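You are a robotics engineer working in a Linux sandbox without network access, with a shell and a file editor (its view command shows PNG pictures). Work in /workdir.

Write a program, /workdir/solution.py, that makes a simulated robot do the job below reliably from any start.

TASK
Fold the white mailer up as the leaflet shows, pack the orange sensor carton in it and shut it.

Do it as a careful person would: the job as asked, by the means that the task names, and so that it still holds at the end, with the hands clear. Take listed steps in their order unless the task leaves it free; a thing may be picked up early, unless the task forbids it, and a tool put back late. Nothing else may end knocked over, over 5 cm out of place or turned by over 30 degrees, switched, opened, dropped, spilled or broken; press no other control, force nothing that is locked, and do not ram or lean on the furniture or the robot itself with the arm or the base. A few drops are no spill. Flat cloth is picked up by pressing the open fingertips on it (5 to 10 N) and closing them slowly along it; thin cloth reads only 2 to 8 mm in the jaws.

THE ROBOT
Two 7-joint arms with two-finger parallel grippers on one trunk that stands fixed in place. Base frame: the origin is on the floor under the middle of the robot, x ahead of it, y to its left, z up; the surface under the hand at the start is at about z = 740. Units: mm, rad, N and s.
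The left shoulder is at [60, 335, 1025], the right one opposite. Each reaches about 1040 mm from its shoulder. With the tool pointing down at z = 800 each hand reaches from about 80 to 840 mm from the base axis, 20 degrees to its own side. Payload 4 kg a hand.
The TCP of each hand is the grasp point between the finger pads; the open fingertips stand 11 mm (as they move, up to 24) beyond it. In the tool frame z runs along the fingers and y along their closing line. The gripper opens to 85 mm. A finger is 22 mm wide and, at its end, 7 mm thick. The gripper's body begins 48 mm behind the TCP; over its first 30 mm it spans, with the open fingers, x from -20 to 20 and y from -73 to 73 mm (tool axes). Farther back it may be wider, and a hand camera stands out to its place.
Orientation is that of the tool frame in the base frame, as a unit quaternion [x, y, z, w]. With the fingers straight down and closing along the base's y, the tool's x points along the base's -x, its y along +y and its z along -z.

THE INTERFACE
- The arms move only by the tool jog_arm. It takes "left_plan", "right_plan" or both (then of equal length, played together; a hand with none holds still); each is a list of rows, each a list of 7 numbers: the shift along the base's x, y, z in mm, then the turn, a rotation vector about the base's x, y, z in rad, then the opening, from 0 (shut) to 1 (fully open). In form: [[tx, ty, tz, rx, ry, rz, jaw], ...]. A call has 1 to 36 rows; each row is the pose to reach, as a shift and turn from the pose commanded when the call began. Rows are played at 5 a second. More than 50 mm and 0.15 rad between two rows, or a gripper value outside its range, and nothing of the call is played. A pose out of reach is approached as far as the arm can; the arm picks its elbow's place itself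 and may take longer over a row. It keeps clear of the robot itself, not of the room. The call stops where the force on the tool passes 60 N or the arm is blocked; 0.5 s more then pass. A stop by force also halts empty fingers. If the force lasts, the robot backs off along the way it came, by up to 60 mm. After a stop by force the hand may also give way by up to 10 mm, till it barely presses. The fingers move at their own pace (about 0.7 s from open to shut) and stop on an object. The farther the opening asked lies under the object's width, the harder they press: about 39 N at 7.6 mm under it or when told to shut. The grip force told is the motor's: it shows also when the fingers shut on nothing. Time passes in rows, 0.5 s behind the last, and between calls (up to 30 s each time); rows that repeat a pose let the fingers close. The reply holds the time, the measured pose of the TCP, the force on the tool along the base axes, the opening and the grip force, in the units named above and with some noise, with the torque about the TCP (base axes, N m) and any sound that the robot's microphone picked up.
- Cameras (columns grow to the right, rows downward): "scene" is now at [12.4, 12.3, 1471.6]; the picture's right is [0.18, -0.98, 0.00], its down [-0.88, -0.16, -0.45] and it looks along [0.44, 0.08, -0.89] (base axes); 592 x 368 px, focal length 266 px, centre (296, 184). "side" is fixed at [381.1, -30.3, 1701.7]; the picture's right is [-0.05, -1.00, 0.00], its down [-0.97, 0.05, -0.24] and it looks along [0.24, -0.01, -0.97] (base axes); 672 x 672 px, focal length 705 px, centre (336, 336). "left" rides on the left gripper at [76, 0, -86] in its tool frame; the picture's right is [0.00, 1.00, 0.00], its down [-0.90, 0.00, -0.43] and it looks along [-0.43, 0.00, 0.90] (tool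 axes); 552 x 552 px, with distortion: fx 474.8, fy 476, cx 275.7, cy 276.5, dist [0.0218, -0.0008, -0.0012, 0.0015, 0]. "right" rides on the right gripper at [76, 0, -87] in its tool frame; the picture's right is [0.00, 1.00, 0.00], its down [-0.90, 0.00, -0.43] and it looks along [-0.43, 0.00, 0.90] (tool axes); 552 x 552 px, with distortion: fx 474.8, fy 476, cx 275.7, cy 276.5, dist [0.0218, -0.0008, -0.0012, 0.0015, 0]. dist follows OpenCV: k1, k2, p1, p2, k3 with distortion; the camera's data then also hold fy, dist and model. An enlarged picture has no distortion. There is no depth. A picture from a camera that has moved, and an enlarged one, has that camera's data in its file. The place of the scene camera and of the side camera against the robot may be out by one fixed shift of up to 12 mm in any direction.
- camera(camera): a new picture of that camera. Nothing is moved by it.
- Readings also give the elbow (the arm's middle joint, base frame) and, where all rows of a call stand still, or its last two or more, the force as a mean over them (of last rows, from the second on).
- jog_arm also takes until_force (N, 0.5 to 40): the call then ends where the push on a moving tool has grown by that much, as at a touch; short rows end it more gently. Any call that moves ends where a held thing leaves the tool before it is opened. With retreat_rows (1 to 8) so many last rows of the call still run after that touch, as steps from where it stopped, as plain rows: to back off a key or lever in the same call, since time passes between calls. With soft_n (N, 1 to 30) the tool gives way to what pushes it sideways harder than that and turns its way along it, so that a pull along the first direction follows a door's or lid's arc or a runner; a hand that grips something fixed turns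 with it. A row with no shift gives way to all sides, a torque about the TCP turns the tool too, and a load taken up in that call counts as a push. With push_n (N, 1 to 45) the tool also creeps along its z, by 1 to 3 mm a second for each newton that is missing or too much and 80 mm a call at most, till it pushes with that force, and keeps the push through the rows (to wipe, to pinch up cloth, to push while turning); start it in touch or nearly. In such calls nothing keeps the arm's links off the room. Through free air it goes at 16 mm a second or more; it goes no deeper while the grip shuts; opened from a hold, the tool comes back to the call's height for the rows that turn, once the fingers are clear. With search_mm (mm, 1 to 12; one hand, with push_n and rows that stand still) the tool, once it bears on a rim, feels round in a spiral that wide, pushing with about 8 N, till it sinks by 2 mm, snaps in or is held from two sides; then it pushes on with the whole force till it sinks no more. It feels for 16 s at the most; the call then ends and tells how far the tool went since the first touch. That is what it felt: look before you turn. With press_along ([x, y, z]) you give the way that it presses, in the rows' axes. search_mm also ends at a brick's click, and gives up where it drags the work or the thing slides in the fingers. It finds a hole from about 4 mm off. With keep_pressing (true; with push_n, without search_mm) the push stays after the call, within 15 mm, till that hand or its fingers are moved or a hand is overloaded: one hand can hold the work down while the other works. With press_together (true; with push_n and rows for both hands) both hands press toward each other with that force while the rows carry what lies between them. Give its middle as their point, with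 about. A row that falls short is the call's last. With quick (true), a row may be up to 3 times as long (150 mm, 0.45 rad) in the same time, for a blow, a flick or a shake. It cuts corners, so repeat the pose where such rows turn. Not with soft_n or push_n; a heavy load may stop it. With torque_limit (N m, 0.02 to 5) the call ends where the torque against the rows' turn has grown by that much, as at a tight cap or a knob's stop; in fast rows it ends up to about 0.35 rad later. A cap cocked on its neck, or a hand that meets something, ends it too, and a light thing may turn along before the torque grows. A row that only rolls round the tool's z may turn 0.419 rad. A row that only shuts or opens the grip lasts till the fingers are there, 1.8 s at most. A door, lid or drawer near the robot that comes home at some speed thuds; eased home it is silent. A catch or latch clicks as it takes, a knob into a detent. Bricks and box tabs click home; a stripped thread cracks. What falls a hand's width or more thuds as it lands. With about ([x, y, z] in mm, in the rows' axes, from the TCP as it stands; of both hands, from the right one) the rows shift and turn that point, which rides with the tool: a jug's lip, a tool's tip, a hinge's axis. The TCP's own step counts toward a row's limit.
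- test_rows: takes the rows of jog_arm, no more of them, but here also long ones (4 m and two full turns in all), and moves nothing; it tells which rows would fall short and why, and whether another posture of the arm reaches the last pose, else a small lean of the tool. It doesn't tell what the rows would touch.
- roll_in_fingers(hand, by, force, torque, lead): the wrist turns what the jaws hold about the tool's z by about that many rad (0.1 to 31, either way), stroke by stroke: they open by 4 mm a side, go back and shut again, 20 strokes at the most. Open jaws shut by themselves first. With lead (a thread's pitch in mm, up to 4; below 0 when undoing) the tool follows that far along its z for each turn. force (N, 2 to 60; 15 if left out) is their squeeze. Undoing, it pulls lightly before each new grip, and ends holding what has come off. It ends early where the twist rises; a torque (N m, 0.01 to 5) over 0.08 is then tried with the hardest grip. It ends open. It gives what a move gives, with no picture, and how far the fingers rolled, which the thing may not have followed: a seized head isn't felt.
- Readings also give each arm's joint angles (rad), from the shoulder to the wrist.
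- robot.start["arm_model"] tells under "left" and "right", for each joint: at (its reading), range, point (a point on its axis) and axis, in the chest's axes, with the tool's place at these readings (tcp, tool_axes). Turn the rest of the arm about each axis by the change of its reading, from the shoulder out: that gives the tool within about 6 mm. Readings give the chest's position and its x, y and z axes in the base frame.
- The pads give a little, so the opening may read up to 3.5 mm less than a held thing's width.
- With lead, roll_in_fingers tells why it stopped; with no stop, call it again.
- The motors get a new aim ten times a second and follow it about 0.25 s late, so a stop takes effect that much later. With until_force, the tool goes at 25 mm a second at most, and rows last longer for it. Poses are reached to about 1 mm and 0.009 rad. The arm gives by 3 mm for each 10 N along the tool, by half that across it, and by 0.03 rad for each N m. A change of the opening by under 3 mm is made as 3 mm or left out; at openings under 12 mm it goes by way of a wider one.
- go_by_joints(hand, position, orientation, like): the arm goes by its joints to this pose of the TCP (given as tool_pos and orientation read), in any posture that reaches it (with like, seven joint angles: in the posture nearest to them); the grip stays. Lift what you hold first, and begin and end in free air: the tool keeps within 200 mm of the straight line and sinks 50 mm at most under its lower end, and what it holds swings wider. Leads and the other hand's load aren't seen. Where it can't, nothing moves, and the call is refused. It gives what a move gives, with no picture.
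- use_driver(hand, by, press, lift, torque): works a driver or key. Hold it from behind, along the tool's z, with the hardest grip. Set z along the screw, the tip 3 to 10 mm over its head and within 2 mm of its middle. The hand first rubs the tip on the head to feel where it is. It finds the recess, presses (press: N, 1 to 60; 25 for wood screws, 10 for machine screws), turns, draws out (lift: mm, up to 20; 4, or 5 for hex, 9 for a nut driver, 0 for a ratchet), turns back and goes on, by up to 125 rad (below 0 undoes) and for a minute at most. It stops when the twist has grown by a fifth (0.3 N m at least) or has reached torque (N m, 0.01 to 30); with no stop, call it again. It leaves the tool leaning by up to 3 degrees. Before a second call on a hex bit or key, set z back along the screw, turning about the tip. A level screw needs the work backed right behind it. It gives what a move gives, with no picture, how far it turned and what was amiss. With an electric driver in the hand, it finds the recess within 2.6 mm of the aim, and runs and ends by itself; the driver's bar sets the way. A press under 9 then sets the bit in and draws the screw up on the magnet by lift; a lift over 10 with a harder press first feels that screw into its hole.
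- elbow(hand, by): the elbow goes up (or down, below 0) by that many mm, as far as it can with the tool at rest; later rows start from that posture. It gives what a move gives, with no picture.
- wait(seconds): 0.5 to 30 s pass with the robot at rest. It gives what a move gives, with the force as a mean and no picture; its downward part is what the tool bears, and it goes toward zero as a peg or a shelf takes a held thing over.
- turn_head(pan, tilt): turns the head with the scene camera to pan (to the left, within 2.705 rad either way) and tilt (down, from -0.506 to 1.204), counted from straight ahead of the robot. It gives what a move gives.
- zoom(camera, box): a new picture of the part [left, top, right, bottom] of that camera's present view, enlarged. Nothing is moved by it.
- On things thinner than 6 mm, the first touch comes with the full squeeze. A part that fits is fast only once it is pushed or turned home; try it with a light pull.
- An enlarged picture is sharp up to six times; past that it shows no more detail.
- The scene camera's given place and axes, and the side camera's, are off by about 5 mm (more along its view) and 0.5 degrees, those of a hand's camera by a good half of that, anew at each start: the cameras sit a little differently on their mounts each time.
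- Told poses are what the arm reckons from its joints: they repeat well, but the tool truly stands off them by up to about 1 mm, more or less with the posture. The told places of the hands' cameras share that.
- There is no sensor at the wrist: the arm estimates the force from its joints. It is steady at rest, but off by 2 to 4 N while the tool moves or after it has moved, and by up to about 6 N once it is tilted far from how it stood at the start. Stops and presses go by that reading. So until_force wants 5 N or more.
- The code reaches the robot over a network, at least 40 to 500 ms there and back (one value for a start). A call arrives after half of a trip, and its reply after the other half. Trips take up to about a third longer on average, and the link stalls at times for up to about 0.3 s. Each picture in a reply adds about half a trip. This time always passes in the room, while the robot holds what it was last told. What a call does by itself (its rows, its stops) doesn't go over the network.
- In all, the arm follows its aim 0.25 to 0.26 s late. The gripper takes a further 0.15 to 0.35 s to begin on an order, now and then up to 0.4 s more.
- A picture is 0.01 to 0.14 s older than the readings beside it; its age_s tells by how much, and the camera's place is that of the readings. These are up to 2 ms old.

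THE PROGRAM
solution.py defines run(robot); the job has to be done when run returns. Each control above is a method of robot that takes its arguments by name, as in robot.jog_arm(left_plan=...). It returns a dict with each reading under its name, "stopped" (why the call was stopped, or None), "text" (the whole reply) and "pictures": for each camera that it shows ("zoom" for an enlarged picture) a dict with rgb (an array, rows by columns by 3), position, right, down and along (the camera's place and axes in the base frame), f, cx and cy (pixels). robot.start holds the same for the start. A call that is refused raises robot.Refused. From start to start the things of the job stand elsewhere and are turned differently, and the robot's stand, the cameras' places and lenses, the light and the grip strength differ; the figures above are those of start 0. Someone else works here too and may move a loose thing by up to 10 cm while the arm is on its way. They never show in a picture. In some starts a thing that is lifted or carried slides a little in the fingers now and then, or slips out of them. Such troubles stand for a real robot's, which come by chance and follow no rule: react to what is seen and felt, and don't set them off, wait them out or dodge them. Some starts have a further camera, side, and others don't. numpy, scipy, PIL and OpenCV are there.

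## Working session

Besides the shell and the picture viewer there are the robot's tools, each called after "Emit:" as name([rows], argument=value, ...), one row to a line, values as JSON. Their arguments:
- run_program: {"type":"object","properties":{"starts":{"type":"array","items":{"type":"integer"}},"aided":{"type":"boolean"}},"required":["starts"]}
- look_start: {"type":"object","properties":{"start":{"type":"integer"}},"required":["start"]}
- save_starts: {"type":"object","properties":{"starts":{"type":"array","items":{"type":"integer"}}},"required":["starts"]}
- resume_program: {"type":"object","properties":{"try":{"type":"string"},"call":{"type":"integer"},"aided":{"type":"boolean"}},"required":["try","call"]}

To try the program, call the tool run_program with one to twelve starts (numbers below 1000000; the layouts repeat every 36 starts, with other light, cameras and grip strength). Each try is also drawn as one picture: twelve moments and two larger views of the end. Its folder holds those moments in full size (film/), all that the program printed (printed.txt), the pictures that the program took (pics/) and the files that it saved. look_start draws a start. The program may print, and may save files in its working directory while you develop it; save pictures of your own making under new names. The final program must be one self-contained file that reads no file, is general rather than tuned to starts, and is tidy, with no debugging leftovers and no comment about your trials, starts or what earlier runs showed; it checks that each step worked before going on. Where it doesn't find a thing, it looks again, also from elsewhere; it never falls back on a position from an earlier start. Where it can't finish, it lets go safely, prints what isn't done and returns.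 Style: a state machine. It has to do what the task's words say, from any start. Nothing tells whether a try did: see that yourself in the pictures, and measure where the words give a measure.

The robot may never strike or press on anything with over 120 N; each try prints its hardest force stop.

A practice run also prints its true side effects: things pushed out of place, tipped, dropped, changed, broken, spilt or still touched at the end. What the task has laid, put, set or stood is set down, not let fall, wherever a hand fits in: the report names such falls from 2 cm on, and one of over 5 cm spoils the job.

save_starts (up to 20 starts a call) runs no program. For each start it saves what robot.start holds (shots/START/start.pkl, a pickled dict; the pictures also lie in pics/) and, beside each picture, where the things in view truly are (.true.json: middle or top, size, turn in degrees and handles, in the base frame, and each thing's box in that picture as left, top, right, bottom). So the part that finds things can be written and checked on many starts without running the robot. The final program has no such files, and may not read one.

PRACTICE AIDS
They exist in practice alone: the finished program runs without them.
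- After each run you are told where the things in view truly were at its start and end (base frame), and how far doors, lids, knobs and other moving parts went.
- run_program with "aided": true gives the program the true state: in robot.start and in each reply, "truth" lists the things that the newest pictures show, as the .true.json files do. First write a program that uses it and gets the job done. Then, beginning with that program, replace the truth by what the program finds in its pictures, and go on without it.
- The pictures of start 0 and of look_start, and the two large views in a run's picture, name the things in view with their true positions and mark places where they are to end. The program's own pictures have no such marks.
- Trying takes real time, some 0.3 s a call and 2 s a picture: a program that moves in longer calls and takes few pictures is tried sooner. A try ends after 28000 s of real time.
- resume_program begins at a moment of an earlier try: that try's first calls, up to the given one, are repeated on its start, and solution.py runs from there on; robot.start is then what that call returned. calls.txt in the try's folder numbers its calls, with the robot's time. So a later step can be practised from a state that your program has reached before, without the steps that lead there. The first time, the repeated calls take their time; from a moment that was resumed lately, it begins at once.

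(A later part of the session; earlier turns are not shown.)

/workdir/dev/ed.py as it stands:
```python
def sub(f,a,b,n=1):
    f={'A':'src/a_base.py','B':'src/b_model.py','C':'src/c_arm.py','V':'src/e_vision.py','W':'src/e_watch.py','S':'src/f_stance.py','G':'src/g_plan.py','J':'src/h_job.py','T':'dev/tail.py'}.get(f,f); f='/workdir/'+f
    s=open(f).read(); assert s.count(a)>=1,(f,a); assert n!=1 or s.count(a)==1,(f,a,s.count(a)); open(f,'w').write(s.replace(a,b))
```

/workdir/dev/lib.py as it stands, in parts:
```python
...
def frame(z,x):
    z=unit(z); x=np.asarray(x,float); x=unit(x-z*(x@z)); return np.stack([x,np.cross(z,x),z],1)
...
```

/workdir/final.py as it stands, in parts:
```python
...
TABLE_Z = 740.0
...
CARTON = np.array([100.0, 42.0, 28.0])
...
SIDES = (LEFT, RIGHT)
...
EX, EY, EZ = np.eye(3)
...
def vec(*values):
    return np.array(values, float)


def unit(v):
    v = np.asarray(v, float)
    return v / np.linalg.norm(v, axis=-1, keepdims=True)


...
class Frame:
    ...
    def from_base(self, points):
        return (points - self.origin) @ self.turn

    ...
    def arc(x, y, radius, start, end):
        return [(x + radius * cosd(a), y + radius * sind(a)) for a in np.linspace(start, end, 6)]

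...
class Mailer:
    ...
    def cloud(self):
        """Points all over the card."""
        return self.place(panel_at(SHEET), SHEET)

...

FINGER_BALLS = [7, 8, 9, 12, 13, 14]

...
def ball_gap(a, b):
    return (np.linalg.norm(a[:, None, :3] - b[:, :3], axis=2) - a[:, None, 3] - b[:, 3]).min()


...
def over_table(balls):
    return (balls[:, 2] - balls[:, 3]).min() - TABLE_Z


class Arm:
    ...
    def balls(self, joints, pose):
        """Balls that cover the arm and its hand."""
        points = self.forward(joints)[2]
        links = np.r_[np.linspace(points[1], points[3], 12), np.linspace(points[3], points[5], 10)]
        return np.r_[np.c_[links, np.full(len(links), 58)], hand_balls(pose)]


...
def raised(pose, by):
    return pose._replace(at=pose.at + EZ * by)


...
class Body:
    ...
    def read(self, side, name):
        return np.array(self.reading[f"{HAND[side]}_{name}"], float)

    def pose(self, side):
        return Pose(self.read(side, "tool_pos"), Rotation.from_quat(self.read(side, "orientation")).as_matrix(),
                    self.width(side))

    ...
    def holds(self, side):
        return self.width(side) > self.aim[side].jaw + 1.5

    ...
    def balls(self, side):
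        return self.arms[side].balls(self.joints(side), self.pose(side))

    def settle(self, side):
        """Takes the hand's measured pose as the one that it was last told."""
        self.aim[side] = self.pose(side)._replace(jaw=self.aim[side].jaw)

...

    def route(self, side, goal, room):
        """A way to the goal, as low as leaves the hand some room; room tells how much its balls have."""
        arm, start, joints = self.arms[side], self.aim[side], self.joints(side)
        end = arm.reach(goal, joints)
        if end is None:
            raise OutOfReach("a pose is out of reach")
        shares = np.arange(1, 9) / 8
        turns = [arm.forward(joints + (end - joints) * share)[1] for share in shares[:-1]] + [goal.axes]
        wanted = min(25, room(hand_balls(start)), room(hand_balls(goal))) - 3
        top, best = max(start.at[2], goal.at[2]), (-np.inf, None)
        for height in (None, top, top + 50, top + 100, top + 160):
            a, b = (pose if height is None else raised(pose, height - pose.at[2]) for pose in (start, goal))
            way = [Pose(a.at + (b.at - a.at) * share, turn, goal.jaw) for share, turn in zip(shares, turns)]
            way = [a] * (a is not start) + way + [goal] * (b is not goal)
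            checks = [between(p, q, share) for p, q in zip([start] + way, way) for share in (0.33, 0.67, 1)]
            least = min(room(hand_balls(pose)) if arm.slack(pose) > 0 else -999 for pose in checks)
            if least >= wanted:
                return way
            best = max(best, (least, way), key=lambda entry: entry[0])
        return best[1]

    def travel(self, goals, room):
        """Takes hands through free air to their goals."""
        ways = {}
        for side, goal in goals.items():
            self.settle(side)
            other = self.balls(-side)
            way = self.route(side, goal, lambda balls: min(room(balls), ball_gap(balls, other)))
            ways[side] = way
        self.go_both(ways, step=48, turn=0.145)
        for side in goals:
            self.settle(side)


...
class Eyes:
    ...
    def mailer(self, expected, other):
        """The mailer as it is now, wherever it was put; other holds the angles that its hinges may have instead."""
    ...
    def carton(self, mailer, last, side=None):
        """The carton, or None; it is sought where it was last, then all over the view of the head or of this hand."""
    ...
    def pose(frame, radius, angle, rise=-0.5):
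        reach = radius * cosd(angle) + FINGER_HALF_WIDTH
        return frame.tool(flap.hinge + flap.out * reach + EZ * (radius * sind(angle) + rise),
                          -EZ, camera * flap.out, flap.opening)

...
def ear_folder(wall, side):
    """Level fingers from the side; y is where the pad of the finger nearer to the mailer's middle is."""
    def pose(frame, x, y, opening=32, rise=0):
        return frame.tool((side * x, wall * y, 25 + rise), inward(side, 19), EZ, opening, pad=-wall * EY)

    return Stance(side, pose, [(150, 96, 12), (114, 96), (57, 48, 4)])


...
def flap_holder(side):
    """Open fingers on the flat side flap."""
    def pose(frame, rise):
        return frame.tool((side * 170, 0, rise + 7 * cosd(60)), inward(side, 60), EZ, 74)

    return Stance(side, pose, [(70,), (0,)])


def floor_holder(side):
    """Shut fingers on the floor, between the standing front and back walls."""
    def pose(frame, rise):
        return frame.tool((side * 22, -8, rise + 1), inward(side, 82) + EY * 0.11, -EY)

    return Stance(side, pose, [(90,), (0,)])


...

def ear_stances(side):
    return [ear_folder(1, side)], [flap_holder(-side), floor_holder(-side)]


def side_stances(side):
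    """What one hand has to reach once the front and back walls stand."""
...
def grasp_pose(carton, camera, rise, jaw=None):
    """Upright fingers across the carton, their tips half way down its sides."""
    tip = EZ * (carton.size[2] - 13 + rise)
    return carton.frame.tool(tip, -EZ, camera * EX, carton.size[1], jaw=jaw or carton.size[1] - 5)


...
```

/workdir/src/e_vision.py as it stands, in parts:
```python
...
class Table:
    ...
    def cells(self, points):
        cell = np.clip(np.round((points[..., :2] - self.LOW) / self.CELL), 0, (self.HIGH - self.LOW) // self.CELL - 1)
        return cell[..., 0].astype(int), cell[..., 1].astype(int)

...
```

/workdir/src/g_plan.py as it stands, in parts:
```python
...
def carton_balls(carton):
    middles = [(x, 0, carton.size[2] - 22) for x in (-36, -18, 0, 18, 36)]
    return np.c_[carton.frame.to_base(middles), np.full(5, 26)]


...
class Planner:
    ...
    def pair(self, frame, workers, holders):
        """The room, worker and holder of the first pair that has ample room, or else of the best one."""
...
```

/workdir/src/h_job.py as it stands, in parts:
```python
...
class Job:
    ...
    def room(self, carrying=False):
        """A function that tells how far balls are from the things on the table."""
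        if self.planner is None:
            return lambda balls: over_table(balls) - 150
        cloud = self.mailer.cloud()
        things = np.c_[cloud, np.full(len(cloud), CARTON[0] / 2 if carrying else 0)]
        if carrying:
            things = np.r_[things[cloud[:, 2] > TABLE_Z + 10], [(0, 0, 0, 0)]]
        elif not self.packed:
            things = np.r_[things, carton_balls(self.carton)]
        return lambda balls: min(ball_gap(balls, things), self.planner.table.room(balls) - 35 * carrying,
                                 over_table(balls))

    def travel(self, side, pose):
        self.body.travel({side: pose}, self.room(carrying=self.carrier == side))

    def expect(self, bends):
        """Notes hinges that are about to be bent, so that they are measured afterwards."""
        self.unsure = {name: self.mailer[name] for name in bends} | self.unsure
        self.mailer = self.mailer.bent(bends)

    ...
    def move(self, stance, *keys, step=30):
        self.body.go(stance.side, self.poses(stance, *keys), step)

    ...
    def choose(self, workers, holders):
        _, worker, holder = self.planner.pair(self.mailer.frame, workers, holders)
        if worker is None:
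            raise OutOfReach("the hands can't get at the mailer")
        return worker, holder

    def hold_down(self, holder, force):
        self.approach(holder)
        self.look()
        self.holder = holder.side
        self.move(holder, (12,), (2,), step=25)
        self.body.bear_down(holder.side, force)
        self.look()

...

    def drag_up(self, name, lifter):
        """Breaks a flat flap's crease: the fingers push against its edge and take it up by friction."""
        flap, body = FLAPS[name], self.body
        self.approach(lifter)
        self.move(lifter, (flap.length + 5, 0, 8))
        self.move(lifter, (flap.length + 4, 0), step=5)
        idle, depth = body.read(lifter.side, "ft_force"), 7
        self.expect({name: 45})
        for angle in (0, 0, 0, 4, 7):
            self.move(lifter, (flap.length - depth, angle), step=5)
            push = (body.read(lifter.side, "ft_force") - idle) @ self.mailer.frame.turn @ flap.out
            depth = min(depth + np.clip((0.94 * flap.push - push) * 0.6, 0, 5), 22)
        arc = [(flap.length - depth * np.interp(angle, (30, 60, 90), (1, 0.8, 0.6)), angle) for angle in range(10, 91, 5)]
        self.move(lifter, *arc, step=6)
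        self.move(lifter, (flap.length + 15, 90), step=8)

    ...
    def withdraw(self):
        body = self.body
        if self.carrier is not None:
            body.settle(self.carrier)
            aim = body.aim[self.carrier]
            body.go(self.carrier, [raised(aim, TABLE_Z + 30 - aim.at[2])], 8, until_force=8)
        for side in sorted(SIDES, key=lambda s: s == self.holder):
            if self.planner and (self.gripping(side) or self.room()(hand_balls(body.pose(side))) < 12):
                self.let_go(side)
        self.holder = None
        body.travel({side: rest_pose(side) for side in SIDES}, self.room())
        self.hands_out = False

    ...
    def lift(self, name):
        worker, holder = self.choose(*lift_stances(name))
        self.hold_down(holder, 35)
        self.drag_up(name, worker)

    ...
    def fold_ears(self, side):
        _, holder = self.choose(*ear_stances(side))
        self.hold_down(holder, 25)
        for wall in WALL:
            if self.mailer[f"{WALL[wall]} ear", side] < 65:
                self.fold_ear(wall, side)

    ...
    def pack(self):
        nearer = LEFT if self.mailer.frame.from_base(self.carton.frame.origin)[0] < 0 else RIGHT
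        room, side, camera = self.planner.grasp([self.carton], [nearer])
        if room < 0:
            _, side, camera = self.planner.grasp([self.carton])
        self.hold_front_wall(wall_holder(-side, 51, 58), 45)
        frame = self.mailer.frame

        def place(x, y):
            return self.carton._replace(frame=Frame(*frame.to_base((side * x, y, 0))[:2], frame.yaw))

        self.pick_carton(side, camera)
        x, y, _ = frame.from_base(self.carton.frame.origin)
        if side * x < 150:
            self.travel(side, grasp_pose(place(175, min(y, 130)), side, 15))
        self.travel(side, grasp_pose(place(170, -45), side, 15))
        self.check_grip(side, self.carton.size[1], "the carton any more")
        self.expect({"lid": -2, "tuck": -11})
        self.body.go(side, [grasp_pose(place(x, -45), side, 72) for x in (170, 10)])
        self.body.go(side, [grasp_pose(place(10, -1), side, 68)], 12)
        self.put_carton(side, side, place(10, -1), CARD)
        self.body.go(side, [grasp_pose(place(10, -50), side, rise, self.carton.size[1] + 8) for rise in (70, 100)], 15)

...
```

```bash
cd /workdir; cat lg.sh; cat keep.sh; ls runs data
```

```text
#!/bin/bash
# lg.sh run 'STATE' nth : the log of that state without unchanged angles
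python3 - "$@" <<'P'
import sys,re,glob
f=glob.glob(f'/workdir/runs/{sys.argv[1]}*/log.txt')[0]; L=open(f).read().split('\n'); n=int(sys.argv[3]) if len(sys.argv)>3 else 1
idx=[i for i,l in enumerate(L) if l.startswith('==') and l.split(' ',3)[3].startswith(sys.argv[2])]; i=idx[n-1]; last={}
for l in L[i:]:
    if l.startswith('RESUME') or l.startswith('  carton'): continue
    if '@' in l and l.startswith('  '):
        a,b=l.split('@',1); b,_,c=b.partition(' ['); toks=b.split(); cur=dict(t.split('=') for t in toks if '=' in t); cur['@']=toks[0]; cur['t']=[t for t in toks if re.fullmatch(r't\d+',t)][-1:] and toks[-1]
        ch=[f'{k}={cur.get(k,0)}' for k in dict.fromkeys([*cur,*last]) if cur.get(k,0)!=last.get(k,0)]; last=cur
        l=re.sub(r'\[ +','[',re.sub(r' +',' ',a))+' '.join(ch)+(' ['+c[:90] if c else '')
        l=re.sub(r' m(0\.[2-9]|[1-9]\.)\d+/J\d','',l)
    print(l[:190])
    if l.startswith('->'): break
P
#!/bin/bash
# keep.sh RUN : copy logs and looks
for d in runs/$1_start*; do s=${d##*start}; cp $d/log.txt data/log_$1_$s.txt; [ -z "$2" ] && cp $d/looks.pkl data/looks_$1_$s.pkl; done
data:
log_051_0.txt
log_051_14.txt
log_051_25.txt
log_051_33.txt
log_052_0.txt
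log_052_19.txt
log_052_20.txt
log_052_25.txt
log_052_33.txt
log_052_4.txt
log_053_0.txt
log_053_14.txt
log_053_19.txt
log_053_25.txt
log_053_33.txt
log_053_7.txt
log_054_37.txt
log_054_38.txt
log_054_39.txt
log_054_41.txt
log_054_42.txt
log_054_43.txt
log_054_49.txt
log_054_55.txt
log_054_58.txt
log_054_69.txt
log_054_70.txt
log_054_71.txt
log_055_101.txt
log_055_107.txt
log_055_73.txt
log_055_76.txt
log_055_79.txt
log_055_80.txt
log_055_81.txt
log_055_84.txt
log_055_87.txt
log_055_88.txt
log_055_91.txt
log_055_93.txt
looks_051_0.pkl
looks_051_14.pkl
looks_051_25.pkl
looks_051_33.pkl
looks_052_0.pkl
looks_052_19.pkl
looks_052_20.pkl
looks_052_25.pkl
looks_052_33.pkl
looks_052_4.pkl
looks_053_0.pkl
looks_053_14.pkl
looks_053_19.pkl
looks_053_25.pkl
looks_053_33.pkl
looks_053_7.pkl
looks_054_37.pkl
looks_054_38.pkl
looks_054_39.pkl
looks_054_41.pkl
looks_054_42.pkl
looks_054_43.pkl
looks_054_49.pkl
looks_054_55.pkl
looks_054_58.pkl
looks_054_69.pkl
looks_054_70.pkl
looks_054_71.pkl
looks_055_101.pkl
looks_055_107.pkl
looks_055_73.pkl
looks_055_76.pkl
looks_055_79.pkl
looks_055_80.pkl
looks_055_81.pkl
looks_055_84.pkl
looks_055_87.pkl
looks_055_88.pkl
looks_055_91.pkl
looks_055_93.pkl
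maps.pkl
survey_14.pkl
survey_20.pkl
survey_24.pkl
survey_25.pkl
survey_33.pkl
survey_4.pkl

runs:
003_start0
004_start0
005_start0
006_start0
007_start0
008_start0
009_start0
010_start0
011_start0
012_start0
013_start0
014_start0
015_start0
016_start0
017_start0
018_start0
019_start0
020_start0
021_start0
022_start0
023_start0
024_start0
025_start0
026_start0
027_start0
028_start0
029_start0
030_start0
031_start0
032_start0
033_start0
034_start0
035_start0
036_start0
037_start0
038_start0
039_start0
040_start0
041_start0
042_start0
043_start0
044_start0
045_start0
046_start0
047_start0
048_start0
049_start0
050_start14
050_start20
050_start24
050_start25
050_start33
050_start4
051_start0
051_start14
051_start25
051_start33
052_start0
052_start19
052_start20
052_start25
052_start33
052_start4
053_start0
053_start14
053_start19
053_start25
053_start33
053_start7
054_start37
054_start38
054_start39
054_start41
054_start42
054_start43
054_start49
054_start55
054_start58
054_start69
054_start70
054_start71
055_start101
055_start107
055_start73
055_start76
055_start79
055_start80
055_start81
055_start84
055_start87
055_start88
055_start91
055_start93
```

```bash
cd /workdir && cat dev/dry2.py; cat t13.py; cat t9.py
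```

```text
exec(open('/workdir/dev/off.py').read())
import sys,functools
from scipy.spatial import cKDTree
A=vec; tip_len=tip_length
src=open('/workdir/dev/coll.py').read(); exec(src[src.index('def boxpts'):src.index('def handpts')])
def handpts(p): return {k:v[::2]@p.axes.T+p.at for k,v in hand(round(p.jaw)).items()}
DENSE=vec(*[(x,y,1.5) for x in np.arange(-207,207,3) for y in np.arange(-107,255,3)]); DENSE=DENSE[panel_at(DENSE)>=0]; DP=panel_at(DENSE); PN=list(PANELS)
class Fake:
    class Refused(Exception): pass
    def __init__(s,st):
        s.arms=mkarms(st['arm_model']); s.t=0; s.seen={}; s.free=False; s.job=None; s.last=None
        s.S={k:[Pose(np.array(st[HAND[k]+'_tool_pos']),Rotation.from_quat(st[HAND[k]+'_orientation']).as_matrix(),85),np.array(st[HAND[k]+'_joint angles'])] for k in SIDES}
        s.start=dict(st,**s.reply())
    def reply(s):
        r=dict(clock=s.t,stopped=None,text='')
        for k,(p,q) in s.S.items():
            h=HAND[k]; r.update({h+'_tool_pos':p.at,h+'_orientation':Rotation.from_matrix(p.axes).as_quat(),h+'_gripper_width':p.jaw,h+'_ft_force':np.zeros(3),h+'_joint angles':q})
        return r
    def note(s,k,v): s.seen[k]=min(s.seen.get(k,1e9),v)
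    def jog_arm(s,left_plan=None,right_plan=None,**kw):
        W={k:p for k,p in((LEFT,left_plan),(RIGHT,right_plan)) if p}; S0={k:s.S[k][0] for k in W}; m=s.job.mailer
        if m is not s.last: s.last=m; s.tree=cKDTree(m.place(DP,DENSE))
        for i in range(len(next(iter(W.values())))):
            s.t+=0.2
            for k in W:
                r=W[k][i]; p=Pose(S0[k].at+r[:3],rot(r[3:6])@S0[k].axes,r[6]*FULL_OPENING); h=HAND[k][0]
                assert np.linalg.norm(p.at-s.S[k][0].at)<50 and np.linalg.norm(rotvec(p.axes@s.S[k][0].axes.T))<0.15
                q=s.arms[k].follow(p,s.S[k][1])
                if q is None: s.note(h+'-NOIK'+'t'*s.free,0); q=s.arms[k].reach(p,s.S[k][1]); q=s.S[k][1] if q is None else q
                g=np.minimum(q-s.arms[k].limits[:,0],s.arms[k].limits[:,1]-q)
                if g.min()<0.08: s.note(h+'-J%d'%(g.argmin()+1),g.min())
                s.S[k]=[p,q]
                if FINE:
                  for n,P in handpts(p).items():
                    if not s.free and n in('pad','backing'): continue
                    d,j=s.tree.query(P,distance_upper_bound=7); a=d.argmin()
                    if d[a]<7: s.note(f"{h}{'T'*s.free}-{n}/{PN[DP[j[a]]]}",d[a]-1.5)
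                    if P[:,2].min()<TABLE_Z+4: s.note(f'{h}-{n}/table',P[:,2].min()-TABLE_Z)
                g=s.job.planner.table.room(hand_balls(p))
                if g<5: s.note(h+'-leaflet'+'t'*s.free,g); DBG and print(h,s.free,round(g),p.at,p.axes[:,2])
            g=ball_gap(*[s.arms[k].balls(s.S[k][1],s.S[k][0]) for k in SIDES])
            if g<0:
                a,b=[np.concatenate(list(handpts(s.S[k][0]).values()))[::2] for k in SIDES]; d=cKDTree(a).query(b,distance_upper_bound=30)[0].min()
                s.note('balls',g)
                if d<15: s.note('HANDS'+'t'*s.free,d)
        s.t+=0.8; return s.reply()
    def wait(s,seconds): s.t+=seconds+0.3; return s.reply()
Eyes.mailer=Eyes.glance=lambda self,m,h=():m
Eyes.check_under_hand=lambda *a:None
_lock=Job.lock_side
def lock(self,side): self.body.clicks+=1; _lock(self,side)
Job.lock_side=lock
Eyes.carton=lambda self,m,c,s=None:c
Job.check_grip=lambda *a:None
_travel=Body.travel
def travel(self,*a):
    self.robot.free=True
    try: _travel(self,*a)
    finally: self.robot.free=False
Body.travel=travel
DBG=os.environ.get('DBG')
maps=pickle.load(open('/workdir/data/maps.pkl','rb')); FINE=sys.argv[1]=='fine'
for s in map(int,sys.argv[2:]):
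    st=pickle.load(open(f'/workdir/shots/{s}/start.pkl','rb')); mp,cp,td=maps[s]; t=Table.__new__(Table); t.__dict__.update(td)
    r=Fake(st); j=r.job=Job(r); j.mailer=Mailer(Frame(*mp)); j.carton=Carton(Frame(*cp),CARTON); P=j.planner=Planner(j.body.arms,t)
    j.withdraw(); side,poses=P.viewpoints(j.mailer)
    for p in poses: j.travel(side,p)
    j.withdraw(); print(f'--- {s}',r.seen); r.seen={}
    a=P.wall_station(); j.stations=a,P.side_station(a); j.first_flap=P.first_flap(j.mailer,a); j.from_busy=P.busy_area(j.mailer,j.first_flap,*j.stations); t0=time.time()
    while pend:=list(j.pending()):
        state,part=pend[0]; j.tries[state,part]+=1
        if j.tries[state,part]>3: print('GIVE UP',state,part); break
        try: j.enter(state,part)
        except Setback as e: print('  SETBACK',state.name,part,e)
        if state not in(State.WITHDRAW,State.INSPECT): name=state.name+str(part)
        if state is State.INSPECT:
            if FINE or r.seen: print(f'{r.t:.0f}',name,' '.join(f'{k}:{v:.1f}' for k,v in r.seen.items()).replace("'",'').replace(', ',''),flush=True)
            r.seen={}
    print('stations',[f.place for f in j.stations]);print('end',round(r.t),'cpu',round(time.time()-t0))
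exec(open('dev/off.py').read())
import sys
rng=np.random.default_rng(1); D=float(sys.argv[2])
for f in sorted(glob.glob(f'data/looks_{sys.argv[3]}.pkl'))[int(sys.argv[1])::2]:
    out=[]; seen=set(); n=0
    for r in load(f):
        if r['kind']!='mailer' or (r['call'] in seen) : continue
        seen.add(r['call']); v=vw(r)
        if v.camera.focal[0]<600: continue
        e=prior_of(r); t=true_of(r); H=r['hinges']; a=rng.uniform(0,7); e=e.moved(Frame(*(e.frame.place+D*vec(np.cos(a),np.sin(a),rng.choice([-1,1])/200))))
        try: m,sh=fit_mailer(v,[e]+[e.bent(H)]*bool(H),[h for h in H if h[0]!='ridge'])
        except Setback: out.append(f"{r['call']}:FAIL"); continue
        n+=1; bad={short(k):(round(m[k]),round(t[k])) for k in H if abs(m[k]-t[k])>10}; off=m.frame.offset(t.frame)
        if bad or off>6 or sh<0.73: out.append(f"{r['call']}:{off:.0f}mm/{sh:.2f}"+str(bad).replace("'",'').replace(' ',''))
    print(f[11:-4],n,' '.join(out),flush=True)
exec(open('dev/off.py').read())
import sys
maps=pickle.load(open('data/maps.pkl','rb'))
for s in map(int,sys.argv[1:]):
    st=pickle.load(open(f'shots/{s}/start.pkl','rb')); mp,cp,td=maps[s]; t=Table.__new__(Table); t.__dict__.update(td)
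    P=Planner(mkarms(st['arm_model']),t); t0=time.process_time(); a=P.wall_station(); t1=time.process_time(); b=P.side_station(a); t2=time.process_time()
    choices = [swing_stances(), push_stances(1), push_stances(-1), lift_stances("tuck"), lift_stances("front")]
    R=lambda v:np.round(v).astype(int).tolist()
    C=Carton(Frame(*cp),CARTON)
    print(s,R([*a.place[:2],deg(a.yaw)+90]),R([P.lies_well(a,np.r_[footprint({}), [(x, 280, 0) for x in (-30, 0, 30)]])]+[P.pair(a,*c)[0] for c in choices]),R([*b.place[:2],deg(b.yaw)+90]),R([P.lies_well(b,footprint(WALLS_UP)),min(P.rate(b,x)[0] for k in SIDES for x in side_stances(k))]),
      [(round(r[0]),'floor' if r[2].keys[0][0]==90 else 'flap') for r in (P.pair(b,*ear_stances(k)) for k in SIDES)],'grasp',R(cp[:2]),R(P.grasp([C])[0]),'cpu %.0f %.0f'%(t1-t0,t2-t1),flush=True)
```

```bash
cd /workdir && ./lg.sh 055_start101 "LIFT" 1; ./lg.sh 055_start101 "STEER" 1;  ./lg.sh 055_start101 "STEER" 2
```

```text
== 33 53 LIFT front
 34 60 L(2 -0 -0|29.7) R(1 -0 -2|0.0) r[26 59 93] @=521,-5,165.0 t=t0
 35 61 L(2 -0 0|29.7) R(1 -0 -2|0.0) r[28 24 74] 
  glance err 0.1,-0.0,0.4 {} share 0.97 views 1 cpu 0.1
 37 63 L(2 0 -0|29.7) R(1 -0 0|0.0) r[28 24 6] 
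 38 64 L(2 0 0|29.7) R(-6 -7 29|0.0) r[28 24 4] @=522,-5,165.0
  glance err 1.0,-0.0,0.5 {} share 0.97 views 1 cpu 0.1
 40 68 L(1 -0 -0|0.0) R(-7 -8 34|0.0) l[28 -123 70] 
 41 70 L(0 -0 0|0.0) R(-6 -8 34|0.0) l[29 -123 9] 
 42 70 L(0 -1 2|0.0) R(-6 -8 34|0.0) l[29 -122 -1] 
 43 72 L(2 8 1|0.0) R(-6 -8 34|0.0) l[28 -117 1] 
 44 72 L(3 11 1|0.0) R(-6 -8 34|0.0) l[28 -117 1] 
 45 73 L(3 12 2|0.0) R(-6 -8 34|0.0) l[28 -117 1] 
 46 74 L(4 13 -2|0.0) R(-6 -8 34|0.0) l[28 -117 2] fr=2
 47 75 L(4 13 -2|0.0) R(-6 -8 34|0.0) l[27 -117 4] fr=3
 48 79 L(-2 5 13|0.0) R(-6 -7 33|0.0) l[28 -64 55] fr=88
 49 81 L(-1 -2 -1|0.0) R(-6 -7 34|0.0) l[28 -63 70] fr=42
== 49 81 WITHDRAW
 50 82 L(-1 -2 -0|0.0) R(1 -0 -1|0.0) r[15 75 64] 
 51 88 L(2 -1 0|30.0) R(0 1 -1|30.0) l[178 -328 251] r[1 366 249] 
 52 89 L(0 -3 -1|30.0) R(-0 1 -1|30.0) l[199 -366 276] r[-1 409 276] 
== 52 89 INSPECT
  mailer err 0.9,0.2,0.5 {} share 0.98,0.98 views 1 cpu 0.7
->  LIFT front @521,-5,165.5 fr=42 
== 54 89 STEER 0
 55 95 L(0 -3 -0|30.0) R(-1 -1 1|56.1) r[28 -80 84] fr=42 @=522,-5,165.0 t=t0
  glance err 0.8,0.1,0.5 {} share 0.97 views 1 cpu 0.1
 57 97 L(0 -3 -0|30.0) R(1 -0 0|56.1) r[27 -79 15] 
 58 98 L(0 -3 0|30.0) R(0 -0 -1|30.0) r[28 -79 14] 
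 59 99 L(0 -3 -0|30.0) R(0 1 2|24.4) r[28 -73 16] fr=43 @=521,-12,166.0
 60 101 L(0 -3 0|30.0) R(-0 2 5|22.1) r[28 -67 18] fr=46 @=518,-18,165.0
 61 103 L(0 -3 0|30.0) R(-2 2 13|15.8) r[28 -60 23] fr=59
 62 104 L(0 -3 -0|30.0) R(-2 4 15|13.5) r[28 -56 25] fr=65
 63 105 L(0 -3 -0|30.0) R(-2 4 15|13.5) r[28 -56 25] 
SETBACK the fingers don't have the flap
== 63 105 WITHDRAW
 64 108 L(0 -3 0|30.0) R(-1 -0 0|38.9) r[28 -51 112] fr=42 @=515,-30,166.0
 65 112 L(0 -1 1|30.0) R(-0 2 -1|29.7) l[199 -367 276] r[-1 408 277] 
== 65 112 INSPECT
  mailer err 0.8,-0.8,-0.2 {} share 0.97,0.98 views 1 cpu 0.8
->  STEER 0 @514,-29,165.8 fr=42 
== 67 112 STEER 0
 68 120 L(-0 -1 1|30.0) R(-0 -0 -1|55.4) r[27 -79 85] fr=42 @=515,-30,166.0 t=t0
  glance err 0.6,-0.8,-0.2 {} share 0.97 views 1 cpu 0.1
 70 121 L(-0 -1 1|30.0) R(-1 1 0|55.4) r[28 -78 13] 
 71 122 L(-0 -1 1|30.0) R(0 0 -2|29.7) r[29 -78 14] 
 72 123 L(-0 -1 1|30.0) R(0 2 1|25.1) r[28 -73 15] fr=44 @=514,-34,166.0
 73 124 L(-0 -1 1|30.0) R(-0 2 6|21.1) r[28 -67 19] fr=50 @=513,-39,166.0
 74 126 L(-0 -1 1|30.0) R(-4 -3 14|14.5) r[28 -55 22] fr=65 @=512,-41,166.0
 75 128 L(-0 -1 1|30.0) R(-3 -4 14|5.0) r[26 -49 22] fr=85 @=516,-35,165.0
 76 129 L(-0 -1 1|30.0) R(-2 -4 15|5.0) r[26 -49 22] 
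 77 129 L(-0 -1 1|30.0) R(0 -1 0|2.6) r[28 -50 22] fr=88 @=514,-31,166.0
 78 134 L(-1 -1 1|30.0) R(-0 1 1|3.3) r[152 16 24] fr=89 @=415,20,-90.0 t=t1
 79 135 L(-1 -1 1|30.0) R(1 -1 -0|9.2) r[28 -57 24] fr=76 @=418,21,-90.0
 80 136 L(-1 -1 1|30.0) R(2 -0 -1|16.8) r[28 -65 23] fr=61 @=420,20,-90.0 t=t2
 81 138 L(-1 -1 1|30.0) R(1 0 -2|23.8) r[28 -73 23] fr=53 @=415,20,-90.0 t=t1
 82 139 L(-1 -1 1|30.0) R(-0 -0 -1|29.7) r[28 -79 24] fr=50 t=t0
 83 140 L(-1 -1 1|30.0) R(1 -0 -0|55.4) r[28 -80 23] 
 84 142 L(-1 -1 1|30.0) R(-0 -0 -1|55.4) r[27 -79 93] 
== 84 142 WITHDRAW
 85 147 L(1 -0 0|30.0) R(-2 -0 -1|29.7) l[-380 4 277] r[420 5 276] 
== 85 147 INSPECT
  mailer err -0.5,-0.4,0.1 {} share 0.99,0.99 views 1 cpu 0.7
->  STEER 0 @415,21,-89.9 fr=50 
```

```bash
cd /workdir && ./lg.sh 055_start76 "PACK" 1; grep -h "SETBACK" data/log_055_*.txt | sort | uniq -c
```

```text
== 320 722 PACK
 321 729 L(2 2 0|29.9) R(-1 0 0|31.0) r[51 -52 109] fr=90 ba=89 li=9 tu=-5 Lfe=89 Lbe=90 Lo=90 Lr=92 Li=87 Rfe=89 Rbe=89 Ro=90 Rr=92 Ri=87 @=401,-22,-90.0 t=t0
  glance err 1.3,0.7,-0.3 {} share 0.91 views 1 cpu 0.1
 323 732 L(2 2 0|29.9) R(-0 1 1|3.2) r[51 -52 46] m0.19/J4 @=402,-23,-91.0
 324 734 L(2 2 0|29.9) R(-2 -2 22|2.9) r[51 -51 46] m0.18/J4 
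  glance err 0.5,0.4,0.4 {} share 0.94 views 1 cpu 0.1
 326 738 L(2 -0 1|69.8) R(-2 -1 21|3.2) l[-158 273 91] @=402,-22,-91.0
  CARTON [676.5 131.9] 160 42.0 q 0.96 [677.0, 131.0, 754.0] -20.0
 328 742 L(2 0 0|69.8) R(-2 -2 21|3.2) l[-158 273 20] 
 329 744 L(2 0 -0|42.1) R(-2 -1 20|3.2) l[-158 272 15] ba=90
 330 745 L(1 1 -0|42.1) R(-2 -1 22|3.2) l[-159 272 29] @=402,-22,-90.0
 331 750 L(3 0 2|42.1) R(-1 0 22|3.2) l[-170 -45 32] Lbe=89
 332 752 L(2 1 1|42.1) R(-1 0 22|3.2) l[-10 -44 86] 
 333 754 L(-1 1 1|42.1) R(-1 0 22|3.2) l[-10 0 82] ba=88 li=-3 tu=-12
 334 756 L(0 1 6|42.1) R(-1 0 22|3.2) l[-10 -1 26] li=-10
 335 757 L(-3 5 21|42.1) R(-1 -0 22|3.2) l[-10 -1 26] 
 336 760 L(2 -1 -1|50.4) R(-1 1 22|3.2) l[-10 -1 76] li=-5
 337 762 L(2 1 -1|50.4) R(-2 0 21|3.2) l[-10 -50 116] ba=89 li=-2
== 337 762 WITHDRAW
 338 765 L(2 1 -1|50.4) R(-2 2 -2|28.1) r[95 -52 121] 
 339 769 L(2 0 2|30.2) R(-1 1 1|31.0) l[-423 14 276] r[376 21 277] 
== 339 769 INSPECT
  mailer err 0.5,0.5,-0.4 {} share 0.91,0.91 views 1 cpu 1.4
  CARTON [403.5 -13.4] 90 42.0 q 0.89 [401.0, -13.0, 757.0] 90.0
->  PACK @403,-23,-90.4 fr=90 ba=91 li=-4 tu=-11 Lfe=92 Lbe=89 Lo=88 Lr=92 Li=87 Rfe=91 Rbe=93 Ro=88 Rr=92 Ri=87 packed
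      1 SETBACK stopped in row 6 (left hand): the force on the tool passed its limit at 60 N (the readings are from after the stop)
      4 SETBACK the carton is no longer where it was
      1 SETBACK the fingers don't have the carton
      1 SETBACK the fingers don't have the carton any more
      1 SETBACK the fingers don't have the flap
      5 SETBACK there is no place for the carton out of the way
```

```bash
cd /workdir && cat > /tmp/e1.py <<'EOF'
exec(open('dev/ed.py').read())
# 1 ears
sub('J','''        _, holder = self.choose(*ear_stances(side))
        self.hold_down(holder, 25)
''','''        self.hold_down(floor_holder(-side), 25)
''')
sub('S','''def ear_stances(side):
    return [ear_folder(1, side)], [flap_holder(-side), floor_holder(-side)]


''','')
sub('t9.py','''      [(round(r[0]),'floor' if r[2].keys[0][0]==90 else 'flap') for r in (P.pair(b,*ear_stances(k)) for k in SIDES)],''','      ')
# 2 dwell
sub('J','def drag_up(self, name, lifter):','def drag_up(self, name, lifter, dwell=0):')
sub('J','self.expect({name: 45})','self.expect({name: 45 + dwell})')
sub('J','''        self.move(lifter, *arc, step=6)
        self.move(lifter, (flap.length + 15, 90), step=8)''','''        self.move(lifter, *arc, *arc[-1:] * (5 * dwell), step=6)
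        self.move(lifter, (flap.length + 15, 90), step=8)''')
sub('J','self.drag_up(name, worker)','self.drag_up(name, worker, dwell=5)')
# 3 low carry
sub('J','''        cloud = self.mailer.cloud()
        things = np.c_[cloud, np.full(len(cloud), CARTON[0] / 2 if carrying else 0)]
        if carrying:
            things = np.r_[things[cloud[:, 2] > TABLE_Z + 10], [(0, 0, 0, 0)]]
        elif not self.packed:
            things = np.r_[things, carton_balls(self.carton)]
        return lambda balls: min(ball_gap(balls, things), self.planner.table.room(balls) - 35 * carrying,
                                 over_table(balls))

    def travel(self, side, pose):
        self.body.travel({side: pose}, self.room(carrying=self.carrier == side))
''','''        table, things = self.planner.table, np.pad(self.mailer.cloud(), ((0, 0), (0, 1)))
        standing = things[things[:, 2] > TABLE_Z + 10]
        if not (carrying or self.packed):
            things = np.r_[things, carton_balls(self.carton)]

        def room(balls):
            rooms = [ball_gap(balls, things), table.room(balls), over_table(balls)]
            if carrying:
                load = vec((*balls[TIP_BALLS, :3].mean(0), CARTON[0] / 2))
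                rooms += [ball_gap(load, standing), table.room(load), table.inside[table.cells(load)].min()]
            return min(rooms)

        return room

    def travel(self, side, pose):
        carrying = self.carrier == side
        self.body.travel({side: pose}, self.room(carrying), low=carrying)
''')
sub('C','FINGER_BALLS = [7, 8, 9, 12, 13, 14]','FINGER_BALLS, TIP_BALLS = [7, 8, 9, 12, 13, 14], [7, 12]')
sub('C','- a[:, None, 3] - b[:, 3]).min()','- a[:, None, 3] - b[:, 3]).min(initial=np.inf)')
sub('C','''    def route(self, side, goal, room):
        """A way to the goal, as low as leaves the hand some room; room tells how much its balls have."""''','''    def route(self, side, goal, room, low):
        """A way to the goal that leaves the hand some room; a low one goes round things rather than over them."""''')
sub('C','''        for height in (None, top, top + 50, top + 100, top + 160):
            a, b = (pose if height is None else raised(pose, height - pose.at[2]) for pose in (start, goal))
''','''        across = unit(np.cross(EZ, goal.at - start.at) + 1e-6)
        detours = [(start, goal)]
        if low:
            detours += [[pose._replace(at=pose.at + across * s * shift) for pose in (start, goal)]
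                        for shift in range(30, 181, 30) for s in SIDES]
        detours += [[raised(pose, top + rise - pose.at[2]) for pose in (start, goal)] for rise in (0, 50, 100, 160)]
        for a, b in detours:
''')
sub('C','''    def travel(self, goals, room):
        """Takes hands through free air to their goals."""''','''    def travel(self, goals, room, low=False):
        """Takes hands through free air to their goals; room tells how far a hand's balls are from things."""''')
sub('C','''            way = self.route(side, goal, lambda balls: min(room(balls), ball_gap(balls, other)))
            ways[side] = way
''','''            ways[side] = self.route(side, goal, lambda balls: min(room(balls), ball_gap(balls, other)), low)
''')
sub('J','''        x, y, _ = frame.from_base(self.carton.frame.origin)
        if side * x < 150:
            self.travel(side, grasp_pose(place(175, min(y, 130)), side, 15))
''','')
sub('J','''        if self.carrier is not None:
            body.settle(self.carrier)''','''        if self.carrier is not None and body.holds(self.carrier):
            body.settle(self.carrier)''')
EOF
python3 /tmp/e1.py; cat dev/off.py; grep -n "carrier" src/h_job.py
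```

```text
import pickle,glob,os,time
for f in sorted(glob.glob('/workdir/src/[a-h]_*.py')): exec(compile(open(f).read(),f,'exec'))
np.set_printoptions(precision=2,suppress=True,linewidth=170)
def mkarms(model): return {s:Arm(model[HAND[s]],vec(0,0,1024.9),np.eye(3)) for s in SIDES}
def shot_balls(arms,sh,only=None):
    return np.concatenate([arms[s].balls(np.array(sh['q'][HAND[s]]),Pose(*sh['pose'][HAND[s]],sh['w'][HAND[s]])) for s in SIDES])
def draw(view,mailer,k=1):
    im=view.camera.picture['rgb'].copy(); im[view.clear==0]=im[view.clear==0]*vec(1,.6,.6)
    im=cv2.resize(im,None,fx=k,fy=k,interpolation=cv2.INTER_CUBIC)
    n,flat,px,nm=view.rims(mailer)
    if len(n):
        o,d=view.drops(px,nm,2)
        for p,oo,dd in zip(px,o,d): cv2.circle(im,np.int32((p*k-.5)*16),int(16*max(1,k*.6)),(0,255,0) if dd>.12 and abs(oo)<1.3 else (255,0,0),-1,cv2.LINE_AA,4)
    return im
def tile(ims,cols,name='v'):
    H=max(i.shape[0] for i in ims); W=max(i.shape[1] for i in ims); o=[]
    for i in ims: a=np.zeros((H,W,3),np.uint8); a[:i.shape[0],:i.shape[1]]=i if i.ndim==3 else i[...,None]; o.append(a)
    while len(o)%cols: o.append(o[0]*0)
    cv2.imwrite(f'/workdir/pics/{name}.png',np.vstack([np.hstack(o[i:i+cols]) for i in range(0,len(o),cols)])[...,::-1])
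import json
def truth(s):
    T=json.load(open(glob.glob(f'/workdir/shots/{s}/pics/*scene.true.json')[0])); T=T if isinstance(T,list) else T['things']; return {t['name']:t for t in T}
def start_view(s,crop=False):
    st=pickle.load(open(f'/workdir/shots/{s}/start.pkl','rb')); arms=mkarms(st['arm_model'])
    balls=np.concatenate([arms[k].balls(np.array(st[HAND[k]+'_joint angles']),Pose(np.array(st[HAND[k]+'_tool_pos']),Rotation.from_quat(st[HAND[k]+'_orientation']).as_matrix(),85)) for k in SIDES])
    p=dict(st['pictures']['scene'])
    if crop:
        px=Camera(p).project(np.array([[150,0,740],[1050,0,740],[520,560,740],[520,-560,740.]])); l,t=np.maximum(px.min(0),0).astype(int); r,b=px.max(0).astype(int)
        p['rgb']=cv2.resize(p['rgb'][t:b,l:r],None,fx=1.7,fy=1.7,interpolation=cv2.INTER_CUBIC); p['f']*=1.7; p['cx']=(p['cx']-l)*1.7; p['cy']=(p['cy']-t)*1.7
    return st,View(Camera(p),balls)
def mapim(view,t,things=(),k=1):
    g=table_grid(t.LOW,t.HIGH,t.CELL); im=np.stack([view.on_table(view.rgb[...,i].copy(),g) for i in range(3)],-1).clip(0,255).astype(np.uint8)
    im[np.abs(t.inside)<5]=(0,255,0); im[t.from_things==0]=(255,0,255); im[t.from_tall==0]=(160,0,0)
    for polys,col in things:
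        for f in polys: cv2.polylines(im,[np.int32(((f[:,:2]-t.LOW)/t.CELL)[:,::-1]*16)],True,col,1,cv2.LINE_AA,4)
    return np.ascontiguousarray(im[250:25:-1,310:40:-1])
def load(f):
    o=[];f=open(f,'rb')
    while True:
        try:o.append(pickle.load(f))
        except EOFError: return o
NAMES = {"front wall": "front", "back wall": "back", "lid": "lid", "tuck flap": "tuck"}
for _s, _w in HAND.items():
    NAMES |= {f"{_w} {a}": (b, _s) for a, b in (("front ear", "front ear"), ("back ear", "back ear"), ("outer wall", "outer"), ("wall top", "ridge"), ("inner wall", "inner"), ("lid wing", "wing"))}
def short(n): return n[:2] if isinstance(n, str) else "LR"[n[1] > 0] + "".join(w[0] for w in n[0].split())
def vw(r):
    p=dict(r['pic']); p['rgb']=cv2.imdecode(p['rgb'],1); return View(Camera(p,r['fix']),r['balls'])
def true_of(r):
    m=r['T']['white mailer']; return Mailer(Frame(*m['centre'][:2],rad(m['yaw'])),{NAMES[n]:t['now'] for n,t in r['T'].items() if n in NAMES})
def prior_of(r): return Mailer(Frame(*r['place']),r['bends'])
41:        self.holder = self.carrier = self.unsure = None
122:        carrying = self.carrier == side
175:        return self.carrier == side or (self.body.holds(side) and self.body.width(side) < 30)
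185:        self.carrier = None if self.carrier == side else self.carrier
201:        self.carrier = side
213:        self.carton, self.carrier = place, None
259:        if self.carrier is not None and body.holds(self.carrier):
260:            body.settle(self.carrier)
261:            aim = body.aim[self.carrier]
262:            body.go(self.carrier, [raised(aim, TABLE_Z + 30 - aim.at[2])], 8, until_force=8)
```

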